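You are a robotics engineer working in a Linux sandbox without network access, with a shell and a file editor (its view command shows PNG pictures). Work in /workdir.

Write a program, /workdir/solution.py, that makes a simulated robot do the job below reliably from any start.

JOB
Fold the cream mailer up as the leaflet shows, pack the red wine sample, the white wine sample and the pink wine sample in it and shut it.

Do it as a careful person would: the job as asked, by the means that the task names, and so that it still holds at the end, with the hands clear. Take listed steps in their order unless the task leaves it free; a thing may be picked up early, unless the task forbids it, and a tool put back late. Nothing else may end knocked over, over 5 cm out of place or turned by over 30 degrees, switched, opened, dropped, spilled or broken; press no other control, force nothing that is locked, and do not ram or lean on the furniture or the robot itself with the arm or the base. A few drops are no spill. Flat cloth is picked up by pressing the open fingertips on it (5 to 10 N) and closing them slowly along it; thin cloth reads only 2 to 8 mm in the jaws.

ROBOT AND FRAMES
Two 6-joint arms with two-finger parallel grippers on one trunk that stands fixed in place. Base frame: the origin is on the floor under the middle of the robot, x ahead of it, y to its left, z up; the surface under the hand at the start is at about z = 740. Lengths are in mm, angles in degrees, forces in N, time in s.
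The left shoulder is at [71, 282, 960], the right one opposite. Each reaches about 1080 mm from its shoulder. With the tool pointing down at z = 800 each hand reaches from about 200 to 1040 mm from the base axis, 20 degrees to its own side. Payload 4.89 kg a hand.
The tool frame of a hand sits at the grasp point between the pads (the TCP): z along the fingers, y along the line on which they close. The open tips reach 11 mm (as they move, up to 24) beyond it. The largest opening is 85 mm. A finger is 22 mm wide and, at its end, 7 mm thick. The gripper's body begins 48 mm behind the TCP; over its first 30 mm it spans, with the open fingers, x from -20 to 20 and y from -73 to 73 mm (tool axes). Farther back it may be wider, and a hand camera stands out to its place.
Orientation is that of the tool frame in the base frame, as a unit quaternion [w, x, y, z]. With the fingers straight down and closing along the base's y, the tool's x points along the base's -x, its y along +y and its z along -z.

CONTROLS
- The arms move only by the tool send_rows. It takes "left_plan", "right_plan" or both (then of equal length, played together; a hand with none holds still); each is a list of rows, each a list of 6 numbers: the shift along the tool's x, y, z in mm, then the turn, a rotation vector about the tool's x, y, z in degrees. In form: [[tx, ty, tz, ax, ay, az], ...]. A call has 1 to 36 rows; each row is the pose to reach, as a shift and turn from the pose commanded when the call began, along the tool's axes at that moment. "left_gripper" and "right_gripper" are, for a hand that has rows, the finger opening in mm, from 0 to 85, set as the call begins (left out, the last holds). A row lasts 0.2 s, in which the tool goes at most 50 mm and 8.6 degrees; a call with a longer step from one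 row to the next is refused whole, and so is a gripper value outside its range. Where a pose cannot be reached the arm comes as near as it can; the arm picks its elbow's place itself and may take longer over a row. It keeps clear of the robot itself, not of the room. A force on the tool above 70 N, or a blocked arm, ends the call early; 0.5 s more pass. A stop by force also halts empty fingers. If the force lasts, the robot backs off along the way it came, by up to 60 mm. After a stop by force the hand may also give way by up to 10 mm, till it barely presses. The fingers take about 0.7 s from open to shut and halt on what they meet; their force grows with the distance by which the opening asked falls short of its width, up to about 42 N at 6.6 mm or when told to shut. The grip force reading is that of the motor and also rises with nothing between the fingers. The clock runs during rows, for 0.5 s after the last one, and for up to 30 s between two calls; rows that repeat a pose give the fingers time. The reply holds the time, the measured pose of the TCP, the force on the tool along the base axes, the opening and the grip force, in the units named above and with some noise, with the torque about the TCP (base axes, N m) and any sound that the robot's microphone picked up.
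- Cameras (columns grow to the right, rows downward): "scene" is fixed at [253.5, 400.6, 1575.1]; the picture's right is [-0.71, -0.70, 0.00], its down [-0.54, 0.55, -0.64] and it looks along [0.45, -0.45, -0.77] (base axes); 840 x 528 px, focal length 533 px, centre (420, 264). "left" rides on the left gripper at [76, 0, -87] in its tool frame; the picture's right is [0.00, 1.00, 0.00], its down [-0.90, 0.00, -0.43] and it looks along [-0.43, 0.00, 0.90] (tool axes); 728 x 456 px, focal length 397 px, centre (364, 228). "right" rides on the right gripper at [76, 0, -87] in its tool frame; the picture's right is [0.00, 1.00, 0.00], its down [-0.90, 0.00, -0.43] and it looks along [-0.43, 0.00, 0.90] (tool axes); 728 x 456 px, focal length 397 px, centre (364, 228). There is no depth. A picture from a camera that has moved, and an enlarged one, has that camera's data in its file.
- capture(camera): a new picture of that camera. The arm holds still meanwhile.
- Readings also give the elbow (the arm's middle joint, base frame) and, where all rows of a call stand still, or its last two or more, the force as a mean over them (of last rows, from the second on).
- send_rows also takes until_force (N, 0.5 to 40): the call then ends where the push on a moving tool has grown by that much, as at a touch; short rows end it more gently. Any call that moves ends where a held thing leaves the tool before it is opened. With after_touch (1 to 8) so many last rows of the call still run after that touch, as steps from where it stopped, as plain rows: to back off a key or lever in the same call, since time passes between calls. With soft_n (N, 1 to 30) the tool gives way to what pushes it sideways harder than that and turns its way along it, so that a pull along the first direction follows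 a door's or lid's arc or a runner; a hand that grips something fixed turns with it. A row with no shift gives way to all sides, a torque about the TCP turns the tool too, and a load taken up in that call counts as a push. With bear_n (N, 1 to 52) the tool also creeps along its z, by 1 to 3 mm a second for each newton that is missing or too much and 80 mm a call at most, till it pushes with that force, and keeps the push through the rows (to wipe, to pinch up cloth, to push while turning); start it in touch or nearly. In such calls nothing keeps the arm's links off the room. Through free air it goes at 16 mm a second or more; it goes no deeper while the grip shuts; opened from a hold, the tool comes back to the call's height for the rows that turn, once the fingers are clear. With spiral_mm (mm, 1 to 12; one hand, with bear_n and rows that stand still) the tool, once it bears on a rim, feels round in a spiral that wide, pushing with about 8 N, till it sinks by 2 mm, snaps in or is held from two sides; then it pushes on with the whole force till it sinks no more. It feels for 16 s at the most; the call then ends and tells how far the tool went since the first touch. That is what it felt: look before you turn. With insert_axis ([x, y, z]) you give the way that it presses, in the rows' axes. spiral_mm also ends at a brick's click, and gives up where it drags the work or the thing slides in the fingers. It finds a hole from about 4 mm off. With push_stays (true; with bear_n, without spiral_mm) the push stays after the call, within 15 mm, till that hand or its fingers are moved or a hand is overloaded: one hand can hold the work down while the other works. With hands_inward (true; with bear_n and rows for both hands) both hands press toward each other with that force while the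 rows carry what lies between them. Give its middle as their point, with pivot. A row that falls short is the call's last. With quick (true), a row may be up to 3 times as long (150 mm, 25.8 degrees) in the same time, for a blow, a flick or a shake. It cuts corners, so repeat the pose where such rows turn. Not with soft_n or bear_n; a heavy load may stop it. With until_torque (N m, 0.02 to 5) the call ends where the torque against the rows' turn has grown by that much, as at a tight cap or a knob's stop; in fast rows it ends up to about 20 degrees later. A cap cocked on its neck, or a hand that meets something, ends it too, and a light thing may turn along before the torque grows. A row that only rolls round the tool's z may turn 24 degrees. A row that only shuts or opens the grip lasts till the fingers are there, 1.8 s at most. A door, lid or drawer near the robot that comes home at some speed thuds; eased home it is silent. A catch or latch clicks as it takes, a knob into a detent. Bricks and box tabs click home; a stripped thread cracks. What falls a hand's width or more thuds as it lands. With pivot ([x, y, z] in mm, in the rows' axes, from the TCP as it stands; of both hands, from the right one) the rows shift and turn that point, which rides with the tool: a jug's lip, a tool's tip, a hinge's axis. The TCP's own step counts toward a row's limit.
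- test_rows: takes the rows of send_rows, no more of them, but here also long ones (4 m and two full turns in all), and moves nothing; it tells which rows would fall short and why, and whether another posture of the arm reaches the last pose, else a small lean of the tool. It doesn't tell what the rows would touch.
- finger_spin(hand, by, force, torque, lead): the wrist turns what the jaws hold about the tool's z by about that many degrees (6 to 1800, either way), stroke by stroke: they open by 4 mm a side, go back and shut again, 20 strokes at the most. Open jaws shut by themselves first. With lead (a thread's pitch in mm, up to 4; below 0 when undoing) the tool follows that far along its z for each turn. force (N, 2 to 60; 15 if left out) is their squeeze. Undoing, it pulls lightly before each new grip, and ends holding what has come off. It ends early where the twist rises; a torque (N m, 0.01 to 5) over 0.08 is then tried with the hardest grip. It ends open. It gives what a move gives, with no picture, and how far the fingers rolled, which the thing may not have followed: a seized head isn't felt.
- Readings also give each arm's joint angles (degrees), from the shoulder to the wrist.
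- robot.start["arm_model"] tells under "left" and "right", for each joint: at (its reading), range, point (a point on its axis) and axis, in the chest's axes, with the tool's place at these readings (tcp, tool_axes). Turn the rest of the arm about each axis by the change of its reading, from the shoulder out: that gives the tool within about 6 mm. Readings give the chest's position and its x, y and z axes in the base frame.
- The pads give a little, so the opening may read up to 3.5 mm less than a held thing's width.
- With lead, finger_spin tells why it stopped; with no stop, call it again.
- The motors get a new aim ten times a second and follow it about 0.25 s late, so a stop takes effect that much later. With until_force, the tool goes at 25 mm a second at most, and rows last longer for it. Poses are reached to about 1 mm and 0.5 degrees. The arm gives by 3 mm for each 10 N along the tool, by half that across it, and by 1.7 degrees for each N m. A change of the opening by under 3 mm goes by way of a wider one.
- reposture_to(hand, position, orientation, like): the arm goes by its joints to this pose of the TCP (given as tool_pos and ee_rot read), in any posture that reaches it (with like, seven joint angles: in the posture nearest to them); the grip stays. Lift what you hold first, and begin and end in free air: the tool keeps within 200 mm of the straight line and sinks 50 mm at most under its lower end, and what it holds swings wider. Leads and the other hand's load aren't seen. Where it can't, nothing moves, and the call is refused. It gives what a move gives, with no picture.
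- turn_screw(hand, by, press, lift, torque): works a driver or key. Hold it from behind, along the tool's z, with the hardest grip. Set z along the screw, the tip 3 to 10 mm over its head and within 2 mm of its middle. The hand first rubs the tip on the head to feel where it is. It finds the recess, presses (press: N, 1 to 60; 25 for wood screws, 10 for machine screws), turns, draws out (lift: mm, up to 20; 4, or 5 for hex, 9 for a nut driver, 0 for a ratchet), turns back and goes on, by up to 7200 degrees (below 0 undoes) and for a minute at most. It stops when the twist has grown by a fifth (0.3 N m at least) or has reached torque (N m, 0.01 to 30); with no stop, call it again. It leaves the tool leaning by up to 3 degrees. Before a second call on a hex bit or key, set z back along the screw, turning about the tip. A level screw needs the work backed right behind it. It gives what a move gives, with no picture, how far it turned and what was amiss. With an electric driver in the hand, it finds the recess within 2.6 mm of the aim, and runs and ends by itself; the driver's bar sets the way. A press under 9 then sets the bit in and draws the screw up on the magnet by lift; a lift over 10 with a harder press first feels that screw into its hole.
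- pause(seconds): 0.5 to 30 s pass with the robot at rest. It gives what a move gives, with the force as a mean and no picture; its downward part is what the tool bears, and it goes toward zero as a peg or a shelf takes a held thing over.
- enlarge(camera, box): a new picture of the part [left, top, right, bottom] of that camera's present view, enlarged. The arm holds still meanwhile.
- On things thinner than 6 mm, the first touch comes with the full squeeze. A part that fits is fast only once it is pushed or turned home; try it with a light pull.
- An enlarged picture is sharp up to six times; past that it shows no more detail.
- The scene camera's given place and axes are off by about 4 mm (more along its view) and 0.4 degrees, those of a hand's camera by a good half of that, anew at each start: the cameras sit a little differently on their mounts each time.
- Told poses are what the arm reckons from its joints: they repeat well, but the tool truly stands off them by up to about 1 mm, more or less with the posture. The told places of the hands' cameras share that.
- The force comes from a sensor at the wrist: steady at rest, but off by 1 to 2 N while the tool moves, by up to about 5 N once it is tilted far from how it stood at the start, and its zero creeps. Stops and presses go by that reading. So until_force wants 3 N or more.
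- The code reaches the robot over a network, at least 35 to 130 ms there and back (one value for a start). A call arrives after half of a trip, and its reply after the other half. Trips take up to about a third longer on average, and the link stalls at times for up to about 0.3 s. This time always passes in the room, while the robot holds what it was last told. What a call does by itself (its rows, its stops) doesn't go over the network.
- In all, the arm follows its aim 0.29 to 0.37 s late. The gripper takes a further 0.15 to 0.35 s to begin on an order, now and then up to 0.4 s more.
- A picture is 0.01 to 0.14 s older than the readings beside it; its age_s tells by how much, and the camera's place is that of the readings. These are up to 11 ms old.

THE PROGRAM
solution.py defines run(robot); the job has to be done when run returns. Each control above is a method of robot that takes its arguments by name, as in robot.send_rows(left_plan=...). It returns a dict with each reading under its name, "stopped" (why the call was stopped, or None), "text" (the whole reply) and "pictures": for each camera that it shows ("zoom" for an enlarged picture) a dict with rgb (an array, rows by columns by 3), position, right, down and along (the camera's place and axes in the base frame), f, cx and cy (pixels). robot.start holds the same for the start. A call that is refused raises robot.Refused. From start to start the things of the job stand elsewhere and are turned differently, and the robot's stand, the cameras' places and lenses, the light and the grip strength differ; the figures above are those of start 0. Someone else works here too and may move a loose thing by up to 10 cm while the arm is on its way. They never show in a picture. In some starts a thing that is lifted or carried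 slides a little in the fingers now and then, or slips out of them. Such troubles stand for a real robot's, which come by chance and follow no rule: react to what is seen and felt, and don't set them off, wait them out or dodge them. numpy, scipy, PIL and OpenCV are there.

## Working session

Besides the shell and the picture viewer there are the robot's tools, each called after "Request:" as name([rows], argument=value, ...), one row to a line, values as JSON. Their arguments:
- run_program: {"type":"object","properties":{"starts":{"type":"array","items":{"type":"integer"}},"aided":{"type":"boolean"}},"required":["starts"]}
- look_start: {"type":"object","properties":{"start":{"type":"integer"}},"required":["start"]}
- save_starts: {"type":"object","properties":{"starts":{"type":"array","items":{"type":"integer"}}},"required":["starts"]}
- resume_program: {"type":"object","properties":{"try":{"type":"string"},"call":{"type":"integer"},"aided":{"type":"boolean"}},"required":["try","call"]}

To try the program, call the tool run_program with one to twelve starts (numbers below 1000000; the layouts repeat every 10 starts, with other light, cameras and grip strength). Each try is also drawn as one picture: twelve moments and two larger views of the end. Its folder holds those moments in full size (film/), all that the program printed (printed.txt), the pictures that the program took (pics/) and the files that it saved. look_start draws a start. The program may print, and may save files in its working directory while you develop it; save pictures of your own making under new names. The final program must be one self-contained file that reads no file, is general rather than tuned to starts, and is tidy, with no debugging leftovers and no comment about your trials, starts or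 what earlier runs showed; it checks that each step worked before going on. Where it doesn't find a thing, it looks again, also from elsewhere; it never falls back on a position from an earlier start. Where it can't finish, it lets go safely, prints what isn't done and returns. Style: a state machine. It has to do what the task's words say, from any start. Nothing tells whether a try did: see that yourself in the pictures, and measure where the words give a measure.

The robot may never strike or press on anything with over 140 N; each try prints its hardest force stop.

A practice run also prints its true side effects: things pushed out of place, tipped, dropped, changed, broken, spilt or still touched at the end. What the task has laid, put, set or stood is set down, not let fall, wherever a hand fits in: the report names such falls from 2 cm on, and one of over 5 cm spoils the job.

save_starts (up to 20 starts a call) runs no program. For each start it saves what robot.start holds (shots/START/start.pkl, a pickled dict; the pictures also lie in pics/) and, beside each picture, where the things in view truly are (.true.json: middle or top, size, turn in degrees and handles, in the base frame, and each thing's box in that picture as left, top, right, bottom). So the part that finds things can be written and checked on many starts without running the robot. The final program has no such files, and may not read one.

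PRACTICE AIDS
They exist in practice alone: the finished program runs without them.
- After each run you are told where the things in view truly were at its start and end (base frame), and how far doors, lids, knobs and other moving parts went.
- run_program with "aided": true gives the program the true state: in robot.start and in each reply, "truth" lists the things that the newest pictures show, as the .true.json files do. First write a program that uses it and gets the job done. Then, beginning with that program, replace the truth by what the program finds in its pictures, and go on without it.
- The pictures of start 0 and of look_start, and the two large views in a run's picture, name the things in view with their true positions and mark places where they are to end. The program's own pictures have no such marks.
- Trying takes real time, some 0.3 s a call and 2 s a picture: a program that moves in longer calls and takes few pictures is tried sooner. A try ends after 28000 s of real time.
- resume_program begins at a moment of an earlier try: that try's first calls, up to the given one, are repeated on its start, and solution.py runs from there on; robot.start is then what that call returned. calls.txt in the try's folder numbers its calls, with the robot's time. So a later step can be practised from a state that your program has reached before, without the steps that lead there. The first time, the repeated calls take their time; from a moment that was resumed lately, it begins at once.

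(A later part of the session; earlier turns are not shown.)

Request:
run_program(starts=[30,31,33,35,39,32], aided=true)

```text
start 30: the program ran to its end; ended at 576 s after 351 calls; force stops 0; side effects: none; picture: runs/048_start30/film.png
truly, at the start (base frame, mm): cream mailer middle [753.0, -89.0, 741.0], turned -110.0 degrees; red wine sample middle [688.0, 323.0, 748.0], turned -172.0 degrees; cream mailer inside top [756.0, -90.0, 743.0], turned -110.0 degrees; white wine sample middle [891.0, 257.0, 748.0], turned -151.0 degrees; pink wine sample middle [807.0, -398.0, 748.0], turned 158.0 degrees; cream mailer right front ear middle [625.0, -176.0, 741.0], turned to -0.0 degrees (shut 90.0, open 0.0); cream mailer right wall top middle [694.0, -250.0, 741.0], turned to 0.0 degrees (shut 90.0, open 0.0); cream mailer left front ear middle [712.0, 60.0, 741.0], turned to -0.0 degrees (shut 90.0, open 0.0); cream mailer right inner wall middle [681.0, -283.0, 741.0], turned to 0.0 degrees (shut 90.0, open 0.0); cream mailer right outer wall middle [706.0, -217.0, 741.0], turned to -0.0 degrees (shut 90.0, open 0.0); cream mailer front wall middle [667.0, -58.0, 741.0], turned to 0.0 degrees (shut 90.0, open 0.0); cream mailer left inner wall middle [824.0, 106.0, 741.0], turned to 0.0 degrees (shut 90.0, open 0.0); cream mailer left wall top middle [812.0, 72.0, 741.0], turned to 0.0 degrees (shut 90.0, open 0.0); cream mailer right back ear middle [793.0, -238.0, 741.0], turned to 0.0 degrees (shut 90.0, open 0.0); cream mailer left outer wall middle [799.0, 39.0, 741.0], turned to -0.0 degrees (shut 90.0, open 0.0); cream mailer back wall middle [838.0, -120.0, 741.0], turned to -0.0 degrees (shut 90.0, open 0.0)
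truly, at the end (base frame, mm): cream mailer middle [689.0, -60.0, 741.0], turned -90.0 degrees; red wine sample middle [690.0, 158.0, 748.0], turned -92.0 degrees; cream mailer inside top [693.0, -60.0, 743.0], turned -90.0 degrees; white wine sample middle [891.0, 257.0, 748.0], turned -151.0 degrees; pink wine sample middle [878.0, -447.0, 748.0], turned 90.0 degrees; cream mailer left outer wall middle [688.0, 44.0, 774.0], turned to 89.6 degrees (shut 90.0, open 0.0); cream mailer left wall top middle [688.0, 40.0, 806.0], turned to 93.5 degrees (shut 90.0, open 0.0); cream mailer left inner wall middle [688.0, 36.0, 774.0], turned to 85.9 degrees (shut 90.0, open 0.0); cream mailer left back ear middle [721.0, 41.0, 773.0], turned to 89.5 degrees (shut 90.0, open 0.0); cream mailer left lid wing middle [751.0, 57.0, 864.0], turned to 0.0 degrees (shut 90.0, open 0.0); cream mailer front wall middle [631.0, -60.0, 774.0], turned to 91.1 degrees (shut 90.0, open 0.0); cream mailer back wall middle [748.0, -59.0, 774.0], turned to 88.2 degrees (shut 90.0, open 0.0); cream mailer lid middle [752.0, -59.0, 863.0], turned to -1.3 degrees (shut 90.0, open 0.0); cream mailer right lid wing middle [754.0, -176.0, 864.0], turned to -0.2 degrees (shut 90.0, open 0.0); cream mailer tuck flap middle [757.0, -59.0, 949.0], turned to -0.0 degrees (shut 90.0, open 0.0); cream mailer right wall top middle [690.0, -160.0, 806.0], turned to 93.8 degrees (shut 90.0, open 0.0)
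truly, parts that move: cream mailer right front ear turns from 90 (shut) to 0 (open) degrees: -0 at the start, -4.6 to 158.6 on the way, 89.5 at the end; cream mailer right wall top turns from 90 (shut) to 0 (open) degrees: 0 at the start, 0 to 99.2 on the way, 93.8 at the end; cream mailer left front ear turns from 90 (shut) to 0 (open) degrees: -0 at the start, -4.6 to 161.9 on the way, 89.5 at the end; cream mailer right inner wall turns from 90 (shut) to 0 (open) degrees: 0 at the start, 0 to 109 on the way, 85.6 at the end; cream mailer right outer wall turns from 90 (shut) to 0 (open) degrees: -0 at the start, -0 to 92.9 on the way, 89.6 at the end; cream mailer front wall turns from 90 (shut) to 0 (open) degrees: 0 at the start, 0 to 137.2 on the way, 91.1 at the end; cream mailer left inner wall turns from 90 (shut) to 0 (open) degrees: 0 at the start, 0 to 110.6 on the way, 85.9 at the end; cream mailer left wall top turns from 90 (shut) to 0 (open) degrees: 0 at the start, 0 to 98.4 on the way, 93.5 at the end
#200 t=377 !! SETBACK a move was stopped: stopped in row 8 (left hand): the held thing left the tool; the commanded pose is now the measured one ['lay', 'move', 'play']
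fetch_bottle: a move was stopped: stopped in row 8 (left hand): the held thing left the tool; the commanded pose is now the measured one
#225 t=409 !! SETBACK the red wine is not where it was []
fetch_bottle: the red wine is not where it was
#250 t=442 !! SETBACK the red wine is not where it was []
fetch_bottle: the red wine is not where it was
#275 t=475 !! SETBACK the red wine is not where it was []
fetch_bottle: the red wine is not where it was
#300 t=508 !! SETBACK the red wine is not where it was []
fetch_bottle: the red wine is not where it was
#325 t=542 !! SETBACK the red wine is not where it was []
fetch_bottle: the red wine is not where it was
#350 t=575 !! SETBACK the red wine is not where it was []

start 31: the program ran to its end; ended at 825 s after 583 calls; force stops 0; side effects: club box right front ear is still touched; club box right back ear is still touched; club box left side is still touched; club box left inner is still touched; picture: runs/048_start31/film.png
truly, at the start (base frame, mm): cream mailer middle [736.0, -152.0, 741.0], turned -91.0 degrees; red wine sample middle [775.0, 181.0, 748.0], turned 91.0 degrees; cream mailer inside top [740.0, -152.0, 743.0], turned -91.0 degrees; white wine sample middle [949.0, 209.0, 748.0], turned -85.0 degrees; pink wine sample middle [802.0, -473.0, 748.0], turned -7.0 degrees; cream mailer right inner wall middle [732.0, -359.0, 741.0], turned to 0.0 degrees (shut 90.0, open 0.0); cream mailer right wall top middle [733.0, -324.0, 741.0], turned to 0.0 degrees (shut 90.0, open 0.0); cream mailer right front ear middle [644.0, -276.0, 741.0], turned to -0.0 degrees (shut 90.0, open 0.0); cream mailer right outer wall middle [733.0, -288.0, 741.0], turned to -0.0 degrees (shut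 90.0, open 0.0); cream mailer left inner wall middle [739.0, 55.0, 741.0], turned to 0.0 degrees (shut 90.0, open 0.0); cream mailer right back ear middle [823.0, -279.0, 741.0], turned to 0.0 degrees (shut 90.0, open 0.0); cream mailer left wall top middle [738.0, 20.0, 741.0], turned to 0.0 degrees (shut 90.0, open 0.0); cream mailer front wall middle [645.0, -150.0, 741.0], turned to 0.0 degrees (shut 90.0, open 0.0); cream mailer left front ear middle [648.0, -24.0, 741.0], turned to -0.0 degrees (shut 90.0, open 0.0); cream mailer left outer wall middle [738.0, -16.0, 741.0], turned to -0.0 degrees (shut 90.0, open 0.0); cream mailer back wall middle [827.0, -153.0, 741.0], turned to -0.0 degrees (shut 90.0, open 0.0)
truly, at the end (base frame, mm): cream mailer middle [646.0, -55.0, 741.0], turned -87.0 degrees; cream mailer inside top [650.0, -55.0, 743.0], turned -87.0 degrees; white wine sample middle [949.0, 209.0, 748.0], turned -85.0 degrees; pink wine sample middle [802.0, -473.0, 748.0], turned -7.0 degrees; cream mailer left outer wall middle [640.0, 48.0, 774.0], turned to 90.0 degrees (shut 90.0, open 0.0); cream mailer left inner wall middle [640.0, 42.0, 777.0], turned to 111.3 degrees (shut 90.0, open 0.0); cream mailer left front ear middle [608.0, 43.0, 772.0], turned to 89.6 degrees (shut 90.0, open 0.0); cream mailer left back ear middle [672.0, 47.0, 773.0], turned to 89.6 degrees (shut 90.0, open 0.0); cream mailer left wall top middle [640.0, 45.0, 808.0], turned to 68.8 degrees (shut 90.0, open 0.0); cream mailer right front ear middle [620.0, -157.0, 772.0], turned to 90.0 degrees (shut 90.0, open 0.0); cream mailer right back ear middle [684.0, -155.0, 773.0], turned to 85.0 degrees (shut 90.0, open 0.0); cream mailer right outer wall middle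 [653.0, -185.0, 760.0], turned to 35.0 degrees (shut 90.0, open 0.0); cream mailer right wall top middle [655.0, -214.0, 781.0], turned to 0.7 degrees (shut 90.0, open 0.0); cream mailer right lid wing middle [713.0, -167.0, 864.0], turned to -1.1 degrees (shut 90.0, open 0.0); cream mailer right inner wall middle [657.0, -242.0, 802.0], turned to 0.8 degrees (shut 90.0, open 0.0); cream mailer left lid wing middle [699.0, 64.0, 864.0], turned to 0.0 degrees (shut 90.0, open 0.0)
truly, parts that move: cream mailer right inner wall turns from 90 (shut) to 0 (open) degrees: 0 at the start, 0 to 5 on the way, 0.8 at the end; cream mailer right wall top turns from 90 (shut) to 0 (open) degrees: 0 at the start, 0 to 5.7 on the way, 0.7 at the end; cream mailer right front ear turns from 90 (shut) to 0 (open) degrees: -0 at the start, -2.1 to 158.5 on the way, 90 at the end; cream mailer right outer wall turns from 90 (shut) to 0 (open) degrees: -0 at the start, -0 to 90.8 on the way, 35 at the end; cream mailer left inner wall turns from 90 (shut) to 0 (open) degrees: 0 at the start, 0 to 119.2 on the way, 111.3 at the end; cream mailer right back ear turns from 90 (shut) to 0 (open) degrees: 0 at the start, -1.1 to 152.9 on the way, 85 at the end; cream mailer left wall top turns from 90 (shut) to 0 (open) degrees: 0 at the start, 0 to 73.7 on the way, 68.8 at the end; cream mailer front wall turns from 90 (shut) to 0 (open) degrees: 0 at the start, 0 to 135.6 on the way, 92.3 at the end
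#15 t=20 !! SETBACK the red wine is not where it was ['move_aside']
make_room: the red wine is not where it was
#41 t=57 !! SETBACK a move was stopped: stopped in row 5 (left hand): the held thing left the tool; the commanded pose is now the measured one ['move_aside', 'move', 'play']
make_room: a move was stopped: stopped in row 5 (left hand): the held thing left the tool; the commanded pose is now the measured one
#250 t=405 !! SETBACK the left inner wall does not click into its slots []
roll_inner_walls: the left inner wall does not click into its slots
#332 t=511 !! SETBACK the left inner wall does not click into its slots []
roll_inner_walls: the left inner wall does not click into its slots
#415 t=614 !! SETBACK the left inner wall does not click into its slots []
roll_inner_walls: the left inner wall does not click into its slots
#498 t=722 !! SETBACK the left inner wall does not click into its slots []
roll_inner_walls: the left inner wall does not click into its slots
#582 t=825 !! SETBACK the left inner wall does not click into its slots []

start 33: the program ran to its end; ended at 555 s after 311 calls; force stops 0; side effects: none; picture: runs/048_start33/film.png
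truly, at the start (base frame, mm): cream mailer middle [714.0, 83.0, 741.0], turned -84.0 degrees; red wine sample middle [801.0, 374.0, 748.0], turned -155.0 degrees; cream mailer inside top [718.0, 84.0, 743.0], turned -84.0 degrees; white wine sample middle [1004.0, 289.0, 748.0], turned -152.0 degrees; pink wine sample middle [980.0, -104.0, 748.0], turned -32.0 degrees; cream mailer left inner wall middle [691.0, 289.0, 741.0], turned to 0.0 degrees (shut 90.0, open 0.0); cream mailer left wall top middle [695.0, 254.0, 741.0], turned to 0.0 degrees (shut 90.0, open 0.0); cream mailer left front ear middle [611.0, 198.0, 741.0], turned to -0.0 degrees (shut 90.0, open 0.0); cream mailer left outer wall middle [699.0, 218.0, 741.0], turned to -0.0 degrees (shut 90.0, open 0.0); cream mailer right inner wall middle [737.0, -123.0, 741.0], turned to 0.0 degrees (shut 90.0, open 0.0); cream mailer right front ear middle [639.0, -52.0, 741.0], turned to -0.0 degrees (shut 90.0, open 0.0); cream mailer right wall top middle [734.0, -88.0, 741.0], turned to 0.0 degrees (shut 90.0, open 0.0); cream mailer right outer wall middle [730.0, -52.0, 741.0], turned to -0.0 degrees (shut 90.0, open 0.0); cream mailer left back ear middle [789.0, 218.0, 741.0], turned to 0.0 degrees (shut 90.0, open 0.0); cream mailer right back ear middle [818.0, -32.0, 741.0], turned to 0.0 degrees (shut 90.0, open 0.0); cream mailer front wall middle [624.0, 73.0, 741.0], turned to 0.0 degrees (shut 90.0, open 0.0)
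truly, at the end (base frame, mm): cream mailer left wall top middle [689.0, 119.0, 806.0], turned to 91.7 degrees (shut 90.0, open 0.0); cream mailer right wall top middle [690.0, -82.0, 806.0], turned to 92.3 degrees (shut 90.0, open 0.0); cream mailer left lid wing middle [694.0, 111.0, 780.0], turned to 89.1 degrees (shut 90.0, open 0.0); cream mailer right lid wing middle [695.0, -74.0, 780.0], turned to 89.1 degrees (shut 90.0, open 0.0); cream mailer left outer wall middle [689.0, 122.0, 774.0], turned to 89.6 degrees (shut 90.0, open 0.0); cream mailer left front ear middle [655.0, 118.0, 773.0], turned to 89.5 degrees (shut 90.0, open 0.0); cream mailer right front ear middle [656.0, -82.0, 773.0], turned to 89.5 degrees (shut 90.0, open 0.0); cream mailer right outer wall middle [690.0, -85.0, 774.0], turned to 89.6 degrees (shut 90.0, open 0.0); cream mailer left inner wall middle [689.0, 115.0, 774.0], turned to 87.6 degrees (shut 90.0, open 0.0); cream mailer right inner wall middle [690.0, -78.0, 774.0], turned to 87.1 degrees (shut 90.0, open 0.0); cream mailer lid middle [694.0, 18.0, 804.0], turned to 95.0 degrees (shut 90.0, open 0.0); cream mailer tuck flap middle [635.0, 18.0, 773.0], turned to 84.2 degrees (shut 90.0, open 0.0); cream mailer front wall middle [630.0, 18.0, 774.0], turned to 88.2 degrees (shut 90.0, open 0.0); cream mailer back wall middle [749.0, 19.0, 774.0], turned to 87.1 degrees (shut 90.0, open 0.0)
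truly, parts that move: cream mailer left inner wall turns from 90 (shut) to 0 (open) degrees: 0 at the start, 0 to 110.3 on the way, 87.6 at the end; cream mailer left wall top turns from 90 (shut) to 0 (open) degrees: 0 at the start, 0 to 99.1 on the way, 91.7 at the end; cream mailer left front ear turns from 90 (shut) to 0 (open) degrees: -0 at the start, -2.4 to 162.4 on the way, 89.5 at the end; cream mailer left outer wall turns from 90 (shut) to 0 (open) degrees: -0 at the start, -0 to 93.3 on the way, 89.6 at the end; cream mailer right inner wall turns from 90 (shut) to 0 (open) degrees: 0 at the start, 0 to 108.4 on the way, 87.1 at the end; cream mailer right front ear turns from 90 (shut) to 0 (open) degrees: -0 at the start, -2.4 to 160.2 on the way, 89.5 at the end; cream mailer right wall top turns from 90 (shut) to 0 (open) degrees: 0 at the start, 0 to 98.6 on the way, 92.3 at the end; cream mailer right outer wall turns from 90 (shut) to 0 (open) degrees: -0 at the start, -0 to 92 on the way, 89.6 at the end
The mailer is folded, packed and shut.

start 35: the program ran to its end; ended at 677 s after 388 calls; force stops 1, the hardest at 70 N; side effects: none; picture: runs/048_start35/film.png
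truly, at the start (base frame, mm): cream mailer middle [861.0, -40.0, 741.0], turned 129.0 degrees; red wine sample middle [803.0, 346.0, 748.0], turned 163.0 degrees; cream mailer inside top [858.0, -42.0, 743.0], turned 129.0 degrees; white wine sample middle [1100.0, 302.0, 748.0], turned 71.0 degrees; pink wine sample middle [822.0, -421.0, 748.0], turned -74.0 degrees; cream mailer tuck flap middle [654.0, -208.0, 741.0], turned to -0.0 degrees (shut 90.0, open 0.0); cream mailer lid middle [721.0, -154.0, 741.0], turned to -0.0 degrees (shut 90.0, open 0.0); cream mailer left lid wing middle [794.0, -244.0, 741.0], turned to 0.0 degrees (shut 90.0, open 0.0); cream mailer right lid wing middle [647.0, -64.0, 741.0], turned to 0.0 degrees (shut 90.0, open 0.0); cream mailer back wall middle [790.0, -97.0, 741.0], turned to -0.0 degrees (shut 90.0, open 0.0); cream mailer left back ear middle [871.0, -194.0, 741.0], turned to 0.0 degrees (shut 90.0, open 0.0); cream mailer right inner wall middle [730.0, 121.0, 741.0], turned to 0.0 degrees (shut 90.0, open 0.0); cream mailer right back ear middle [712.0, 1.0, 741.0], turned to 0.0 degrees (shut 90.0, open 0.0); cream mailer right wall top middle [752.0, 94.0, 741.0], turned to 0.0 degrees (shut 90.0, open 0.0); cream mailer right front ear middle [851.0, 114.0, 741.0], turned to -0.0 degrees (shut 90.0, open 0.0); cream mailer right outer wall middle [775.0, 66.0, 741.0], turned to -0.0 degrees (shut 90.0, open 0.0)
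truly, at the end (base frame, mm): cream mailer left wall top middle [729.0, 91.0, 806.0], turned to 92.9 degrees (shut 90.0, open 0.0); cream mailer right wall top middle [728.0, -109.0, 806.0], turned to 92.9 degrees (shut 90.0, open 0.0); cream mailer left lid wing middle [731.0, 83.0, 781.0], turned to 89.1 degrees (shut 90.0, open 0.0); cream mailer right lid wing middle [731.0, -101.0, 781.0], turned to 89.1 degrees (shut 90.0, open 0.0); cream mailer left outer wall middle [729.0, 95.0, 774.0], turned to 89.6 degrees (shut 90.0, open 0.0); cream mailer right outer wall middle [728.0, -112.0, 774.0], turned to 89.6 degrees (shut 90.0, open 0.0); cream mailer left inner wall middle [729.0, 87.0, 774.0], turned to 86.5 degrees (shut 90.0, open 0.0); cream mailer right inner wall middle [728.0, -105.0, 774.0], turned to 86.4 degrees (shut 90.0, open 0.0); cream mailer lid middle [731.0, -9.0, 805.0], turned to 91.9 degrees (shut 90.0, open 0.0); cream mailer tuck flap middle [674.0, -9.0, 774.0], turned to 87.7 degrees (shut 90.0, open 0.0); cream mailer front wall middle [671.0, -9.0, 774.0], turned to 90.8 degrees (shut 90.0, open 0.0); cream mailer back wall middle [787.0, -9.0, 774.0], turned to 89.6 degrees (shut 90.0, open 0.0)
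truly, parts that move: cream mailer tuck flap turns from 90 (shut) to 0 (open) degrees: -0 at the start, -0.6 to 118.5 on the way, 87.7 at the end; cream mailer lid turns from 90 (shut) to 0 (open) degrees: -0 at the start, -2.8 to 91.9 on the way, 91.9 at the end; cream mailer left lid wing turns from 90 (shut) to 0 (open) degrees: 0 at the start, 0 to 168.4 on the way, 89.1 at the end; cream mailer right lid wing turns from 90 (shut) to 0 (open) degrees: 0 at the start, 0 to 166.2 on the way, 89.1 at the end; cream mailer back wall turns from 90 (shut) to 0 (open) degrees: -0 at the start, -0 to 135.4 on the way, 89.6 at the end; cream mailer left back ear turns from 90 (shut) to 0 (open) degrees: 0 at the start, -1.7 to 153.9 on the way, 89.5 at the end; cream mailer right inner wall turns from 90 (shut) to 0 (open) degrees: 0 at the start, -6.3 to 107.7 on the way, 86.4 at the end; cream mailer right back ear turns from 90 (shut) to 0 (open) degrees: 0 at the start, -1.7 to 154.7 on the way, 89.5 at the end
#31 t=50 !! SETBACK a move was stopped: stopped in row 5 (right hand): the force on the tool passed its limit at 70 N (the readings are from after the stop); the commanded pose is now the measured one ['turn_blank', 'move', 'play']
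place_blank: a move was stopped: stopped in row 5 (right hand): the force on the tool passed its limit at 70 N (the readings are from after the stop); the commanded pose is now the measured one
The mailer is folded, packed and shut.

start 39: the program ran to its end; ended at 645 s after 382 calls; force stops 1, the hardest at 70 N; side effects: club box on the floor; picture: runs/048_start39/film.png
truly, at the start (base frame, mm): cream mailer middle [836.0, 54.0, 741.0], turned 55.0 degrees; red wine sample middle [878.0, 386.0, 748.0], turned 83.0 degrees; cream mailer inside top [832.0, 56.0, 743.0], turned 55.0 degrees; white wine sample middle [773.0, 548.0, 748.0], turned 139.0 degrees; pink wine sample middle [780.0, -266.0, 748.0], turned 85.0 degrees; cream mailer left inner wall middle [718.0, -116.0, 741.0], turned to 0.0 degrees (shut 90.0, open 0.0); cream mailer left wall top middle [738.0, -87.0, 741.0], turned to 0.0 degrees (shut 90.0, open 0.0); cream mailer left back ear middle [690.0, 2.0, 741.0], turned to 0.0 degrees (shut 90.0, open 0.0); cream mailer left outer wall middle [758.0, -58.0, 741.0], turned to -0.0 degrees (shut 90.0, open 0.0); cream mailer left lid wing middle [621.0, 62.0, 741.0], turned to 0.0 degrees (shut 90.0, open 0.0); cream mailer right lid wing middle [753.0, 253.0, 741.0], turned to 0.0 degrees (shut 90.0, open 0.0); cream mailer tuck flap middle [617.0, 206.0, 741.0], turned to -0.0 degrees (shut 90.0, open 0.0); cream mailer left front ear middle [838.0, -101.0, 741.0], turned to -0.0 degrees (shut 90.0, open 0.0); cream mailer lid middle [687.0, 157.0, 741.0], turned to -0.0 degrees (shut 90.0, open 0.0); cream mailer back wall middle [761.0, 106.0, 741.0], turned to -0.0 degrees (shut 90.0, open 0.0); cream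 mailer right back ear middle [834.0, 209.0, 741.0], turned to 0.0 degrees (shut 90.0, open 0.0)
truly, at the end (base frame, mm): cream mailer middle [600.0, -240.0, 52.0], turned -46.0 degrees; cream mailer inside top [603.0, -238.0, 49.0], turned -46.0 degrees; pink wine sample middle [783.0, -372.0, 748.0], turned 90.0 degrees
truly, parts that move: cream mailer left inner wall turns from 90 (shut) to 0 (open) degrees: 0 at the start, -0.5 to 121.3 on the way, 105.3 at the end; cream mailer left wall top turns from 90 (shut) to 0 (open) degrees: 0 at the start, -0.4 to 73.7 on the way, 40 at the end; cream mailer left back ear turns from 90 (shut) to 0 (open) degrees: 0 at the start, -1.6 to 152.7 on the way, 89.3 at the end; cream mailer left outer wall turns from 90 (shut) to 0 (open) degrees: -0 at the start, -0 to 101.2 on the way, 89 at the end; cream mailer left lid wing turns from 90 (shut) to 0 (open) degrees: 0 at the start, -0.1 to 0.1 on the way, 0 at the end; cream mailer right lid wing turns from 90 (shut) to 0 (open) degrees: 0 at the start, -0.3 to 1.4 on the way, -0.3 at the end; cream mailer tuck flap turns from 90 (shut) to 0 (open) degrees: -0 at the start, -0 to 0.1 on the way, 0.1 at the end; cream mailer left front ear turns from 90 (shut) to 0 (open) degrees: -0 at the start, -1.1 to 163.9 on the way, 89.3 at the end
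#235 t=414 !! SETBACK the left inner wall does not click into its slots []
roll_inner_walls: the left inner wall does not click into its slots
#277 t=484 !! SETBACK a move was stopped: stopped in row 3 (left hand): the force on the tool passed its limit at 70 N (the readings are from after the stop); the commanded pose is now the measured one ['lock_wall', 'move', 'play']
roll_inner_walls: a move was stopped: stopped in row 3 (left hand): the force on the tool passed its limit at 70 N (the readings are from after the stop); the commanded pose is now the measured one
#324 t=562 !! SETBACK the left inner wall does not click into its slots []
roll_inner_walls: the left inner wall does not click into its slots
#346 t=598 !! SETBACK the ears were not felt under the fingers ['stand_walls']
roll_inner_walls: the ears were not felt under the fingers
#362 t=618 !! SETBACK the ears were not felt under the fingers ['stand_walls']
roll_inner_walls: the ears were not felt under the fingers
#378 t=639 !! SETBACK the ears were not felt under the fingers ['stand_walls']
roll_inner_walls: the ears were not felt under the fingers
Not done: roll inner walls, and the steps after it.

start 32: the program ran to its end; ended at 830 s after 462 calls; force stops 0; side effects: none; picture: runs/048_start32/film.png
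truly, at the start (base frame, mm): cream mailer middle [756.0, 189.0, 741.0], turned -65.0 degrees; red wine sample middle [731.0, 492.0, 748.0], turned 166.0 degrees; cream mailer inside top [760.0, 191.0, 743.0], turned -65.0 degrees; white wine sample middle [895.0, 527.0, 748.0], turned -65.0 degrees; pink wine sample middle [846.0, -188.0, 748.0], turned -47.0 degrees; cream mailer right front ear middle [729.0, 37.0, 741.0], turned to -0.0 degrees (shut 90.0, open 0.0); cream mailer front wall middle [674.0, 150.0, 741.0], turned to 0.0 degrees (shut 90.0, open 0.0); cream mailer left inner wall middle [668.0, 377.0, 741.0], turned to 0.0 degrees (shut 90.0, open 0.0); cream mailer right outer wall middle [814.0, 66.0, 741.0], turned to -0.0 degrees (shut 90.0, open 0.0); cream mailer right wall top middle [829.0, 34.0, 741.0], turned to 0.0 degrees (shut 90.0, open 0.0); cream mailer right inner wall middle [844.0, 2.0, 741.0], turned to 0.0 degrees (shut 90.0, open 0.0); cream mailer left wall top middle [683.0, 345.0, 741.0], turned to 0.0 degrees (shut 90.0, open 0.0); cream mailer left front ear middle [621.0, 265.0, 741.0], turned to -0.0 degrees (shut 90.0, open 0.0); cream mailer left outer wall middle [698.0, 312.0, 741.0], turned to -0.0 degrees (shut 90.0, open 0.0); cream mailer right back ear middle [891.0, 114.0, 741.0], turned to 0.0 degrees (shut 90.0, open 0.0); cream mailer left back ear middle [783.0, 341.0, 741.0], turned to 0.0 degrees (shut 90.0, open 0.0)
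truly, at the end (base frame, mm): cream mailer middle [781.0, 50.0, 741.0], turned -99.0 degrees; red wine sample middle [774.0, -14.0, 751.0], turned 81.0 degrees; cream mailer inside top [785.0, 49.0, 743.0], turned -99.0 degrees; white wine sample middle [796.0, 113.0, 751.0], turned -97.0 degrees; pink wine sample middle [790.0, 49.0, 751.0], turned -99.0 degrees; cream mailer right lid wing middle [825.0, -74.0, 864.0], turned to 1.1 degrees (shut 90.0, open 0.0); cream mailer tuck flap middle [847.0, 40.0, 949.0], turned to 0.0 degrees (shut 90.0, open 0.0); cream mailer left lid wing middle [861.0, 155.0, 864.0], turned to 0.2 degrees (shut 90.0, open 0.0); cream mailer right wall top middle [766.0, -49.0, 806.0], turned to 94.1 degrees (shut 90.0, open 0.0); cream mailer left wall top middle [796.0, 149.0, 806.0], turned to 92.4 degrees (shut 90.0, open 0.0); cream mailer lid middle [844.0, 40.0, 863.0], turned to -0.4 degrees (shut 90.0, open 0.0); cream mailer right outer wall middle [765.0, -52.0, 774.0], turned to 89.6 degrees (shut 90.0, open 0.0); cream mailer left front ear middle [765.0, 154.0, 772.0], turned to 89.5 degrees (shut 90.0, open 0.0); cream mailer right inner wall middle [766.0, -45.0, 774.0], turned to 85.3 degrees (shut 90.0, open 0.0); cream mailer left outer wall middle [797.0, 152.0, 774.0], turned to 89.6 degrees (shut 90.0, open 0.0); cream mailer right back ear middle [799.0, -54.0, 774.0], turned to 89.5 degrees (shut 90.0, open 0.0)
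truly, parts that move: cream mailer right front ear turns from 90 (shut) to 0 (open) degrees: -0 at the start, -4.8 to 161.6 on the way, 89.5 at the end; cream mailer front wall turns from 90 (shut) to 0 (open) degrees: 0 at the start, 0 to 137.3 on the way, 90.9 at the end; cream mailer left inner wall turns from 90 (shut) to 0 (open) degrees: 0 at the start, 0 to 110.4 on the way, 87 at the end; cream mailer right outer wall turns from 90 (shut) to 0 (open) degrees: -0 at the start, -0 to 93.1 on the way, 89.6 at the end; cream mailer right wall top turns from 90 (shut) to 0 (open) degrees: 0 at the start, 0 to 99.2 on the way, 94.1 at the end; cream mailer right inner wall turns from 90 (shut) to 0 (open) degrees: 0 at the start, 0 to 109.3 on the way, 85.3 at the end; cream mailer left wall top turns from 90 (shut) to 0 (open) degrees: 0 at the start, 0 to 99.1 on the way, 92.4 at the end; cream mailer left front ear turns from 90 (shut) to 0 (open) degrees: -0 at the start, -4.8 to 158.7 on the way, 89.5 at the end
Not done: stow bottle, and the steps after it.
```

```bash
cd /workdir/dev; python3 sm.py 048; cat vv.py | head -60
```

```text
048_start30 Fmax (33, '149lock_wall') clicks 4 maxerr 1.4  bw=87/88 fw=93/91 lwt=83/94 rwt=83/94
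     move_aside@20 | #200 !! SETBACK a move was stopped: stopped in row 8 (left hand): the held thing left the tool; the commanded pose is now the measured one ['lay', 'mo | #225 !! SETBACK the red wine is not where it was [] | #250 !! SETBACK the red wine is not where it was [] | #275 !! SETBACK the red wine is not where it was [] | #300 !! SETBACK the red wine is not where it was [] | #325 !! SETBACK the red wine is not where it was [] | #350 !! SETBACK the red wine is not where it was []
048_start31 Fmax (30, '97back_wall') clicks 0 maxerr 4.4  bw=63/63 fw=72/70 lwt=39/41
     #15 !! SETBACK the red wine is not where it was ['move_aside'] | move_aside@41 | #41 !! SETBACK a move was stopped: stopped in row 5 (left hand): the held thing left the tool; the commanded pose is now the measured one ['move_aside | #250 !! SETBACK the left inner wall does not click into its slots [] | #332 !! SETBACK the left inner wall does not click into its slots [] | #415 !! SETBACK the left inner wall does not click into its slots [] | #498 !! SETBACK the left inner wall does not click into its slots [] | #582 !! SETBACK the left inner wall does not click into its slots []
048_start32 Fmax (45, '176lock_wall') clicks 4 maxerr 2.1 red(64.3 4. 11. 0) white(-64.6 5.3 11. 2) pink(-0.5 9.6 11. 0) bw=88/88 fw=91/91 lwt=83/92 rwt=83/94
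     move_aside@20 | turn_blank@41 | enter_box@283 | drag@285 | enter_box@293 | drag@295 | enter_box@303 | drag@305 | enter_box@313 | drag@315 | enter_box@323 | drag@325 | enter_box@333 | drag@335 | enter_box@343 | drag@345 | enter_box@353 | drag@355 | enter_box@363 | drag@365 | enter_box@373 | drag@375 | enter_box@383 | drag@385 | enter_box@393 | drag@395 | enter_box@403 | drag@405 | enter_box@413 | drag@415 | enter_box@423 | drag@425 | enter_box@433 | drag@435 | enter_box@443 | drag@445 | enter_box@453 | drag@455
048_start33 Fmax (36, '169lock_wall') clicks 4 maxerr 3.1 red(66.7 6.7 11. 1) white(-66.3 3.8 11. 0) pink(-0.3 5.2 11. 1) bw=86/87 fw=88/88 lid=96/95 lw=84/89 lwt=83/92 rw=82/89 rwt=83/92 tf=88/84
     move_aside@20
048_start35 Fmax (44, '211lock_wall') clicks 4 maxerr 1.9 red(65.6 4.8 11. 1) white(-67.4 6.2 11. -3) pink(-1.4 5.5 11. 0) bw=90/90 fw=94/91 lid=88/92 lw=80/89 lwt=83/93 rw=84/89 rwt=83/93 tf=88/88
     turn_blank@13 | #31 !! SETBACK a move was stopped: stopped in row 5 (right hand): the force on the tool passed its limit at 70 N (the readings are from after the stop | move_aside@281
048_start39 Fmax (68, '272lock_wall') clicks 0 maxerr 190.6  bw=109/88 fw=72/69 lwt=39/40
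     move_aside@20 | turn_blank@27 | #235 !! SETBACK the left inner wall does not click into its slots [] | #277 !! SETBACK a move was stopped: stopped in row 3 (left hand): the force on the tool passed its limit at 70 N (the readings are from after the stop | #324 !! SETBACK the left inner wall does not click into its slots [] | #328 t=570 withdraw | l*[-99. ['heard: thud', 'stops so far: 1, the hardest at 70 N'] | #346 !! SETBACK the ears were not felt under the fingers ['stand_walls'] | #362 !! SETBACK the ears were not felt under the fingers ['stand_walls'] | #378 !! SETBACK the ears were not felt under the fingers ['stand_walls']
"""offline access to logged views"""
import sys,pickle,glob,time; sys.path.insert(0,'/workdir/dev')
for f in('core','eyes','bench','st','pk','lid','job'): exec(open(f'/workdir/dev/{f}.py').read())
from rect import load
np.set_printoptions(precision=1,suppress=True,linewidth=220)
def short(n):
    if n in ('cream mailer', 'floor'): return 'base'
    n = n.replace('cream mailer ', '').replace('lid wing', 'wing')
    return 'lid' if n == 'lid' else n.split()[0] if n.endswith('sample') else ''.join(w[0] for w in n.split())
LONG={short(n):n for n in MAILER.creases}
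class Run:
    def __init__(s,name):
        s.dir=glob.glob(f'/workdir/runs/{name}*')[0]; s.d=pickle.load(open(s.dir+'/log.pkl','rb')); s.shots={x['n']:x for x in s.d['shots']}; s.log=s.d['log']; s.edge=s.d['edge']; s.name=name
        F=sorted(f for f in glob.glob(s.dir+'/pics/*.png') if 'scene' not in f); F=F[len(F)-len(s.shots):]; s.files=dict(zip(sorted(s.shots),F))
    def view(s,n):
        x=s.shots[n]; v=View(x['side'],load(s.files[n]),x['tool'],x['gap']); v.camera=v.told@x['mount']; v.n=n; return v
    def place(s,t): return pose((*t['centre'][:2],TABLE),turn(Z,t['yaw']))
    def mailer(s,n):
        T=s.shots[n]['truth']; return Thing(MAILER,s.place(T['base']),{LONG[k]:t['now'] for k,t in T.items() if k in LONG and 'now' in t})
    def bottle(s,n,w):
        t=s.shots[n]['truth'][w]; return Thing(BOTTLE,pose((0,0,t['centre'][2]-748.4))@s.place(t))
def show(view,*things,zoom=1,box=None):
    im=np.uint8(np.clip(view.rgb,0,255)); im=cv2.resize(im,None,fx=zoom,fy=zoom,interpolation=cv2.INTER_CUBIC)
    for thing in things:
        t=Trace(view,thing); f,o=t.edges(6)
        for p,s,ol,ff,oo in zip(t.pixels,t.seen,t.outline,f,o):
            if s: cv2.circle(im,tuple(np.round((p+.5)*zoom-.5).astype(int).tolist()),2 if ol else 1,(0,0,255) if ff and abs(oo)<2.5 else (255,0,0) if ol else (255,0,255),-1)
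    if box: im=im[int(box[1]*zoom):int(box[3]*zoom),int(box[0]*zoom):int(box[2]*zoom)].copy()
    cv2.putText(im,str(getattr(view,'n','')),(4,16),0,.55,(255,255,0),2)
    return im
def sheet(ims,cols,sc=1):
    ims=[cv2.resize(i,None,fx=sc,fy=sc,interpolation=cv2.INTER_AREA) for i in ims]
    while len(ims)%cols: ims.append(ims[0]*0)
    cv2.imwrite('/workdir/pics/m.png',np.vstack([np.hstack(ims[i:i+cols]) for i in range(0,len(ims),cols)])[:,:,::-1])
```

```bash
cd /workdir/runs/048_start31; awk '/== roll_inner/{f=1} f' trace.txt | head -100 | cut -c1-230
```

```text
#175 == roll_inner_walls (540 s real)
#176 t=318 stand_walls | l[-190.3  -31.6  311.3] F[0.8 1.  1.1] g0.0 | r*[104.6   0.4 140.1] F[-0.2 -0.1  1.1] g78.1 
#178 t=320 stand_walls | l[-190.   -31.8  311.4] F[-0.2 -0.1  1.8] g0.0 | r*[105.6  -0.5  76.4] F[-0.2  0.2  0.7] g78.1 
#179 t=321 stand_walls | l[-190.   -31.7  311.4] F[-0.   0.1  2. ] g0.0 | r*[104.9   0.3  68.2] F[-0.2 -0.8  4.7] g78.7 
#180 t=322 stand_walls | l[-190.   -31.7  311.4] F[0.2 0.2 1.4] g0.0 | r*[104.    0.2  66.2] F[ 1.5 -0.1  6.1] g67.2 
#181 t=324 stand_walls | l[-190.   -31.7  311.4] F[-0.2  0.2  1.7] g0.0 | r*[102.7   0.6  62.8] F[1.1 0.3 5.8] g54.9 
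#182 t=325 stand_walls | l[-190.   -31.8  311.4] F[0.3 0.1 1.5] g0.0 | r*[101.3   0.2  59.9] F[ 1.1 -0.2  6.8] g42.8 
#183 t=327 stand_walls | l[-190.   -31.7  311.4] F[ 0.3 -0.2  1.5] g0.0 | r*[98.9  0.5 55.3] F[ 0.7 -0.4  6. ] g30.0 
#184 t=329 stand_walls | l[-190.1  -31.7  311.4] F[0.4 0.1 1.9] g0.0 | r*[98.1  0.6 52. ] F[-0.1 -0.   6.5] g17.6 
#185 t=333 roll_wall | l*[-221.4   -1.    33.7] F[1.8 0.6 1.7] g52.4 | r[98.2  0.6 52. ] F[-0.5  0.2  6.7] g17.6 
#186 t=338 roll_wall | l*[-83.6   0.1  71.5] F[-2.3 -0.1  3.3] g52.4 | r[98.2  0.5 51.9] F[-0.5 -0.5  5.7] g17.6 
#187 t=340 roll_wall | l*[-82.7  -0.4  29.5] F[0.8 0.  2.1] g52.9 | r[98.2  0.5 52.6] F[0.3 0.1 7.1] g16.8 
#188 t=342 lock_wall | l*[-83.9   0.4  23.9] F[-4.  -0.3  5.1] g45.6 | r[98.   0.5 52.7] F[ 0.1 -0.3  7.6] g16.8 
#189 t=343 lock_wall | l*[-85.8  -0.3  18.7] F[ 0.3 -0.2  0. ] g36.1 | r[97.9  0.2 53.9] F[-0.1 -0.8  3.3] g16.5 ['stopped in row 3 (left hand): the held thing left the tool; the commanded pose is now the measured one']
#190 t=344 lock_wall | l*[-85.8   0.   17.7] F[-0.3  0.5  2.3] g36.1 | r*[97.5  1.3 52.5] F[ 0.7 -1.   9.6] g16.8 
#191 t=345 lock_wall | l*[-89.8  -0.1  15.6] F[-2.9  0.4  3. ] g27.7 | r[97.3  1.3 52.4] F[ 0.2 -0.3  9.2] g16.8 
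#192 t=347 lock_wall | l*[-93.7  -0.3  14.2] F[-3.   0.6  1. ] g19.3 | r[97.3  1.3 52.4] F[ 0.4 -0.5  9.6] g16.8 
#193 t=348 lock_wall | l*[-98.   -1.   13.6] F[-1.8 -0.8  1. ] g10.9 | r[97.   0.9 53.7] F[ 0.5 -1.1  3.7] g16.5 ['stopped in row 3 (left hand): the held thing left the tool; the commanded pose is now the measured one']
#194   peek lwt=69.3 liw=109.2 rwt=1.2 riw=1.3
#195 t=349 lock_wall | l*[-97.8   0.1  13.8] F[4.  0.  0.4] g9.2 | r*[97.7  1.3 53.1] F[-0.9 -0.9 11.2] g16.8 
#196   peek lwt=69.1 liw=110.9 rwt=1.2 riw=1.3
#197 t=351 lock_wall | l*[-97.8   0.3  13.7] F[-1.3 -6.6 22.3] g9.2 | r[97.9  1.1 53.1] F[-0.8 -0.3  9.9] g16.5 
#198   peek lwt=69.4 liw=110.7 rwt=1.2 riw=1.3
#199 t=353 lock_wall | l*[-97.8   1.   11.1] F[ 0.3 -4.6 23.8] g9.2 | r[97.9  1.  53. ] F[-0.3 -0.5 10.1] g16.5 
#200   peek lwt=69.8 liw=110.2 rwt=1.2 riw=1.3
#201 t=355 lock_wall | l*[-98.    1.9   7.6] F[ 0.3 -4.4 24.3] g9.2 | r[98.  1. 53.] F[-0.2 -0.6 10.2] g16.5 
#202   peek lwt=70.2 liw=109.8 rwt=1.2 riw=1.2
#203 t=356 lock_wall | l*[-82.1  -0.   21.5] F[ 0.6 -0.6  1.5] g44.5 | r[98.   1.  52.1] F[-0.4 -0.3  9.1] g16.8 
#204 t=357 lock_wall | l*[-85.2   0.8  16.6] F[0.7 0.9 1.6] g36.7 | r[98.   0.9 52.1] F[-0.8 -0.2  8.9] g16.8 
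#205 t=359 lock_wall | l*[-88.4   0.5  14.3] F[0.9 0.3 0.9] g28.0 | r[98.   1.  52.1] F[-0.5 -0.8  9.1] g16.8 
#206 t=360 lock_wall | l*[-92.6  -0.1  13.6] F[ 0.5 -0.7 -0.3] g18.5 | r[98.2  1.  52.1] F[-0.7 -0.4  8.8] g16.8 
#207 t=361 lock_wall | l*[-98.5   0.4  13.9] F[3.  0.5 0.7] g9.2 | r[98.1  1.1 51.8] F[-0.8 -0.7  8.4] g17.6 
#208   peek lwt=61.9 liw=117.8 rwt=1.2 riw=1.2
#209 t=363 lock_wall | l*[-98.4   0.8  13.1] F[ 0.5 -6.2 19.8] g9.2 | r[98.2  0.6 51.8] F[-0.2 -0.3  7.8] g17.1 
#210   peek lwt=62.6 liw=117.1 rwt=1.2 riw=1.2
#211 t=365 lock_wall | l*[-98.6   1.1  11.3] F[-2.5 -6.4 23.9] g9.2 | r[98.2  0.5 51.7] F[-0.3 -0.3  7.4] g17.1 
#212   peek lwt=64.9 liw=115.0 rwt=1.2 riw=1.2
#213 t=367 lock_wall | l*[-98.5   2.    7.7] F[-1.6 -5.  24.3] g9.2 | r[97.8  0.8 51.7] F[ 0.2 -0.8  7.7] g17.1 
#214   peek lwt=67.5 liw=112.5 rwt=1.2 riw=1.2
#215 t=369 lock_wall | l*[-81.7  -0.   21.7] F[ 0.5 -0.7  0.3] g44.5 | r[98.1  0.8 50.5] F[ 0.  -0.6  7. ] g18.8 
#216 t=370 lock_wall | l*[-85.5   0.5  16.1] F[0.8 0.5 1.8] g36.7 | r[98.1  0.8 50.5] F[-0.2 -0.1  7.1] g18.8 
#217 t=372 lock_wall | l*[-88.6   0.5  14.2] F[ 0.8 -0.7  0.6] g28.0 | r[98.1  0.8 50.5] F[-0.1 -0.1  7.3] g18.8 
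#218 t=373 lock_wall | l*[-92.8  -0.1  13.3] F[ 1.3 -0.5 -0.1] g18.5 | r[98.2  0.8 50.5] F[ 0.1 -0.4  7.1] g18.8 
#219 t=374 lock_wall | l*[-98.3   0.6  13.7] F[2.7 0.  0.2] g9.2 | r[98.1  0.8 50.6] F[-0.4 -0.2  7.1] g19.3 
#220   peek lwt=61.9 liw=117.8 rwt=1.2 riw=1.2
#221 t=376 lock_wall | l*[-98.5   0.9  13.4] F[ 2.2 -3.2 18. ] g9.2 | r[98.2  0.6 50.5] F[-0.6  0.4  6.8] g18.8 
#222   peek lwt=62.5 liw=117.2 rwt=1.2 riw=1.2
#223 t=378 lock_wall | l*[-98.5   1.5  11.4] F[-1.3 -5.5 25. ] g9.2 | r[98.2  0.4 50.4] F[-0.4  0.2  5.9] g18.8 
#224   peek lwt=65.0 liw=114.9 rwt=1.2 riw=1.2
#225 t=380 lock_wall | l*[-98.6   2.1   7.4] F[-2.2 -4.6 25. ] g9.2 | r[98.1  0.4 50.4] F[-0.   0.3  5.9] g18.8 
#226   peek lwt=67.9 liw=112.1 rwt=1.2 riw=1.2
#227 t=381 lock_wall | l*[-81.5  -0.1  21.3] F[0.1 0.2 1.1] g44.5 | r[98.1  0.8 50.3] F[0.  0.  6.4] g19.3 
#228 t=382 lock_wall | l*[-85.6   1.   16.6] F[ 0.2 -0.5  0.5] g36.7 | r[98.1  0.8 50.3] F[-0.3 -0.   6.4] g19.3 
#229 t=384 lock_wall | l*[-88.5   0.7  13.8] F[1.  0.4 0.7] g28.0 | r[98.2  0.8 50.3] F[-0.3 -0.   6.3] g19.3 
#230 t=385 lock_wall | l*[-92.6   0.4  14.3] F[ 1.6 -0.2  0.4] g17.9 | r[98.3  0.8 50.2] F[-0.3 -0.2  6.7] g19.3 
#231 t=386 lock_wall | l*[-99.1   0.2  14. ] F[2.4 0.  0.7] g9.2 | r[97.9  0.8 50.2] F[-0.5 -0.1  5.8] g19.3 
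#232   peek lwt=62.1 liw=117.7 rwt=1.2 riw=1.2
#233 t=388 lock_wall | l*[-99.    0.3  13.5] F[-2.2 -6.1 21.9] g9.2 | r[97.8  0.5 50.1] F[-0.8  0.5  5.1] g18.8 
#234   peek lwt=63.3 liw=116.5 rwt=1.2 riw=1.2
#235 t=390 lock_wall | l*[-99.    1.3  10.5] F[-2.5 -7.  24.3] g9.2 | r[97.9  0.4 50.2] F[ 0.7 -0.1  4.6] g18.8 
#236   peek lwt=66.2 liw=113.7 rwt=1.2 riw=1.2
#237 t=392 lock_wall | l*[-98.9   1.6   7.5] F[-1.4 -4.2 25.5] g9.2 | r[97.9  0.3 50.2] F[ 0.8 -0.1  4.8] g18.8 
#238   peek lwt=69.3 liw=110.8 rwt=1.2 riw=1.2
#239 t=393 lock_wall | l*[-81.8  -0.2  20.9] F[-0.9  0.3 -0.1] g44.8 | r[97.7  0.8 50.4] F[0.3 0.  5.7] g19.3 
#240 t=394 lock_wall | l*[-85.4   0.6  15.7] F[-1.3 -0.   1.3] g35.3 | r[97.6  0.8 50.3] F[-0.2  0.1  5.5] g19.3 
#241 t=396 lock_wall | l*[-88.9   0.8  14.2] F[-0.9 -0.   1.5] g28.3 | r[97.8  0.8 50.3] F[0.9 0.1 5.5] g19.3 
#242 t=398 lock_wall | l*[-93.1   0.2  13.1] F[-2.5 -0.3 -0.5] g19.6 | r[97.9  0.8 50.3] F[0.5 0.  5.6] g19.3 
#243 t=399 lock_wall | l*[-99.3   0.5  13.5] F[ 2.  -0.4  0.3] g9.2 | r[97.4  0.9 50.3] F[-0.8  0.4  5.3] g19.3 
#244   peek lwt=62.3 liw=117.4 rwt=1.1 riw=1.2
#245 t=402 lock_wall | l*[-99.3   0.7  11.1] F[-2.1 -4.1 15.9] g9.2 | r[97.4  0.7 50.2] F[-0.3  0.7  5.1] g18.8 
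#246   peek lwt=63.0 liw=116.7 rwt=1.1 riw=1.2
#247 t=403 lock_wall | l*[-99.3   0.9  10.8] F[-3.6 -6.3 23.8] g9.2 | r[97.5  0.5 50.2] F[-0.3  0.7  4.8] g18.8 
#248   peek lwt=64.9 liw=114.9 rwt=1.1 riw=1.2
#249 t=405 lock_wall | l*[-99.5   1.6   7.3] F[-4.6 -4.4 24.1] g9.2 | r[97.5  0.5 50.2] F[0.2 0.8 5.2] g18.8 
#250   peek lwt=67.9 liw=112.1 rwt=1.1 riw=1.2
#250 !! SETBACK the left inner wall does not click into its slots []
#252 t=407 withdraw | l*[-99.4   1.5   8.6] F[ 0.5 -0.2  0.7] g34.4 | r[97.6  0.8 50.3] F[0.9 0.1 5.4] g19.3 
#253 t=409 withdraw | l*[-99.6  -0.1  76.9] F[-0.7  0.2  1.3] g34.4 | r[97.6  0.9 50.3] F[0.7 0.6 4.9] g19.3 
#254 t=411 withdraw | l*[-100.3    0.1  276.4] F[-0.2 -0.   0.5] g34.4 | r[97.3  0.9 50.3] F[-0.9 -0.1  4.9] g18.5 
#255 t=418 withdraw | l[-100.1    0.3  276.3] F[-0.1  0.4  0.2] g34.4 | r*[97.1  1.5 53.8] F[ 0.5 -0.4  5.3] g36.7 
#256 t=420 withdraw | l[-100.     0.5  276.2] F[0.1 0.  0.1] g34.4 | r*[ 98.    0.3 129.5] F[0.2 0.1 0.2] g33.9 
#257 t=421 withdraw | l[-100.     0.5  276.2] F[-0.2  0.6  0.5] g34.4 | r*[ 98.4   0.1 275.3] F[0.5 0.  0.2] g33.9 
#258 t=424 observe | l*[-190.3  -30.1  309.8] F[0.3 0.5 1.5] g0.0 | r*[190.6 -28.9 308.7] F[0.2 0.6 0.1] g0.0 
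#260 observe s203 2.1s box [637.  -54.4] -89.3 err [-3.  -4.4] 0.7 bw=63/63 fw=72/70 lbe=81/80 lfe=81/84 liw=78/70 low=47/48 lwt=20/41 rbe=78/78 rfe=78/82 row=36/35
#260 == roll_inner_walls (765 s real)
#261 t=428 stand_walls | l[-188.8  -28.7  309.8] F[0.1 0.8 1.7] g0.0 | r*[105.7   0.2 138.6] F[-0.5 -0.2  0.3] g78.4 
#263 t=430 stand_walls | l[-188.7  -29.   309.9] F[-0.1  0.   1.5] g0.0 | r*[105.5   0.2  75.3] F[-0.5  0.8  0.5] g78.4 
#264 t=431 stand_walls | l[-188.6  -28.9  309.9] F[0.6 0.4 1.1] g0.0 | r*[105.6   0.6  67.3] F[ 0.2 -0.9  5.7] g79.2 
#265 t=433 stand_walls | l[-188.6  -28.9  309.9] F[0.5 0.4 1.4] g0.0 | r*[103.8   0.8  65.1] F[1.3 0.2 7. ] g67.2 
#266 t=434 stand_walls | l[-188.6  -29.   309.9] F[-0.4 -0.4  1.6] g0.0 | r*[102.4   0.7  61.5] F[ 0.1 -0.   6.6] g54.3 
#267 t=435 stand_walls | l[-188.6  -28.9  309.9] F[-0.4 -0.1  1.8] g0.0 | r*[100.9   0.5  58.3] F[1.7 0.1 6.2] g42.3 
#268 t=437 stand_walls | l[-188.7  -28.9  309.9] F[-0.2  0.5  1.6] g0.0 | r*[99.5  0.7 54.5] F[ 1.3 -0.   7.5] g30.5 
#269 t=439 stand_walls | l[-188.6  -29.   309.9] F[0.3 0.9 1.5] g0.0 | r*[97.8  1.6 52.1] F[ 0.4 -0.3  8.6] g17.1 
#270 t=443 roll_wall | l*[-179.2    0.1   53.3] F[1.1 0.1 1.4] g52.4 | r[97.8  1.5 52. ] F[-0.5 -0.6  9.4] g17.1 
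#271 t=447 roll_wall | l*[-81.8   0.9  56.9] F[-1.2 -1.5  0.8] g52.9 | r[97.7  1.3 52.3] F[-0.7 -0.2  8.9] g17.1 
#272 t=449 roll_wall | l*[-83.    0.2  28. ] F[-1.2  0.9  1.4] g52.9 | r[97.6  1.2 52.4] F[ 0.1 -0.4  9.7] g17.1 
#273 t=451 lock_wall | l*[-82.7   0.7  22.2] F[-4.1  0.   3.4] g45.1 | r[97.8  1.2 52.3] F[ 0.5 -0.3  9.7] g17.1 
#274 t=453 lock_wall | l*[-85.7   0.6  15.8] F[0.6 1.4 1.5] g36.7 | r[97.8  1.2 52.2] F[ 0.7 -0.7  9. ] g17.1 
#275 t=455 lock_wall | l*[-89.3   0.7  13.6] F[-3.1  0.6  0.7] g28.8 | r[97.8  1.3 52.2] F[ 0.9 -0.9  9.4] g17.1 
#276 t=456 lock_wall | l*[-94.   -0.1  13.1] F[-3.8 -0.6  0.6] g18.8 | r[97.9  1.2 52.2] F[ 0.5 -0.9  8.8] g17.1 
```

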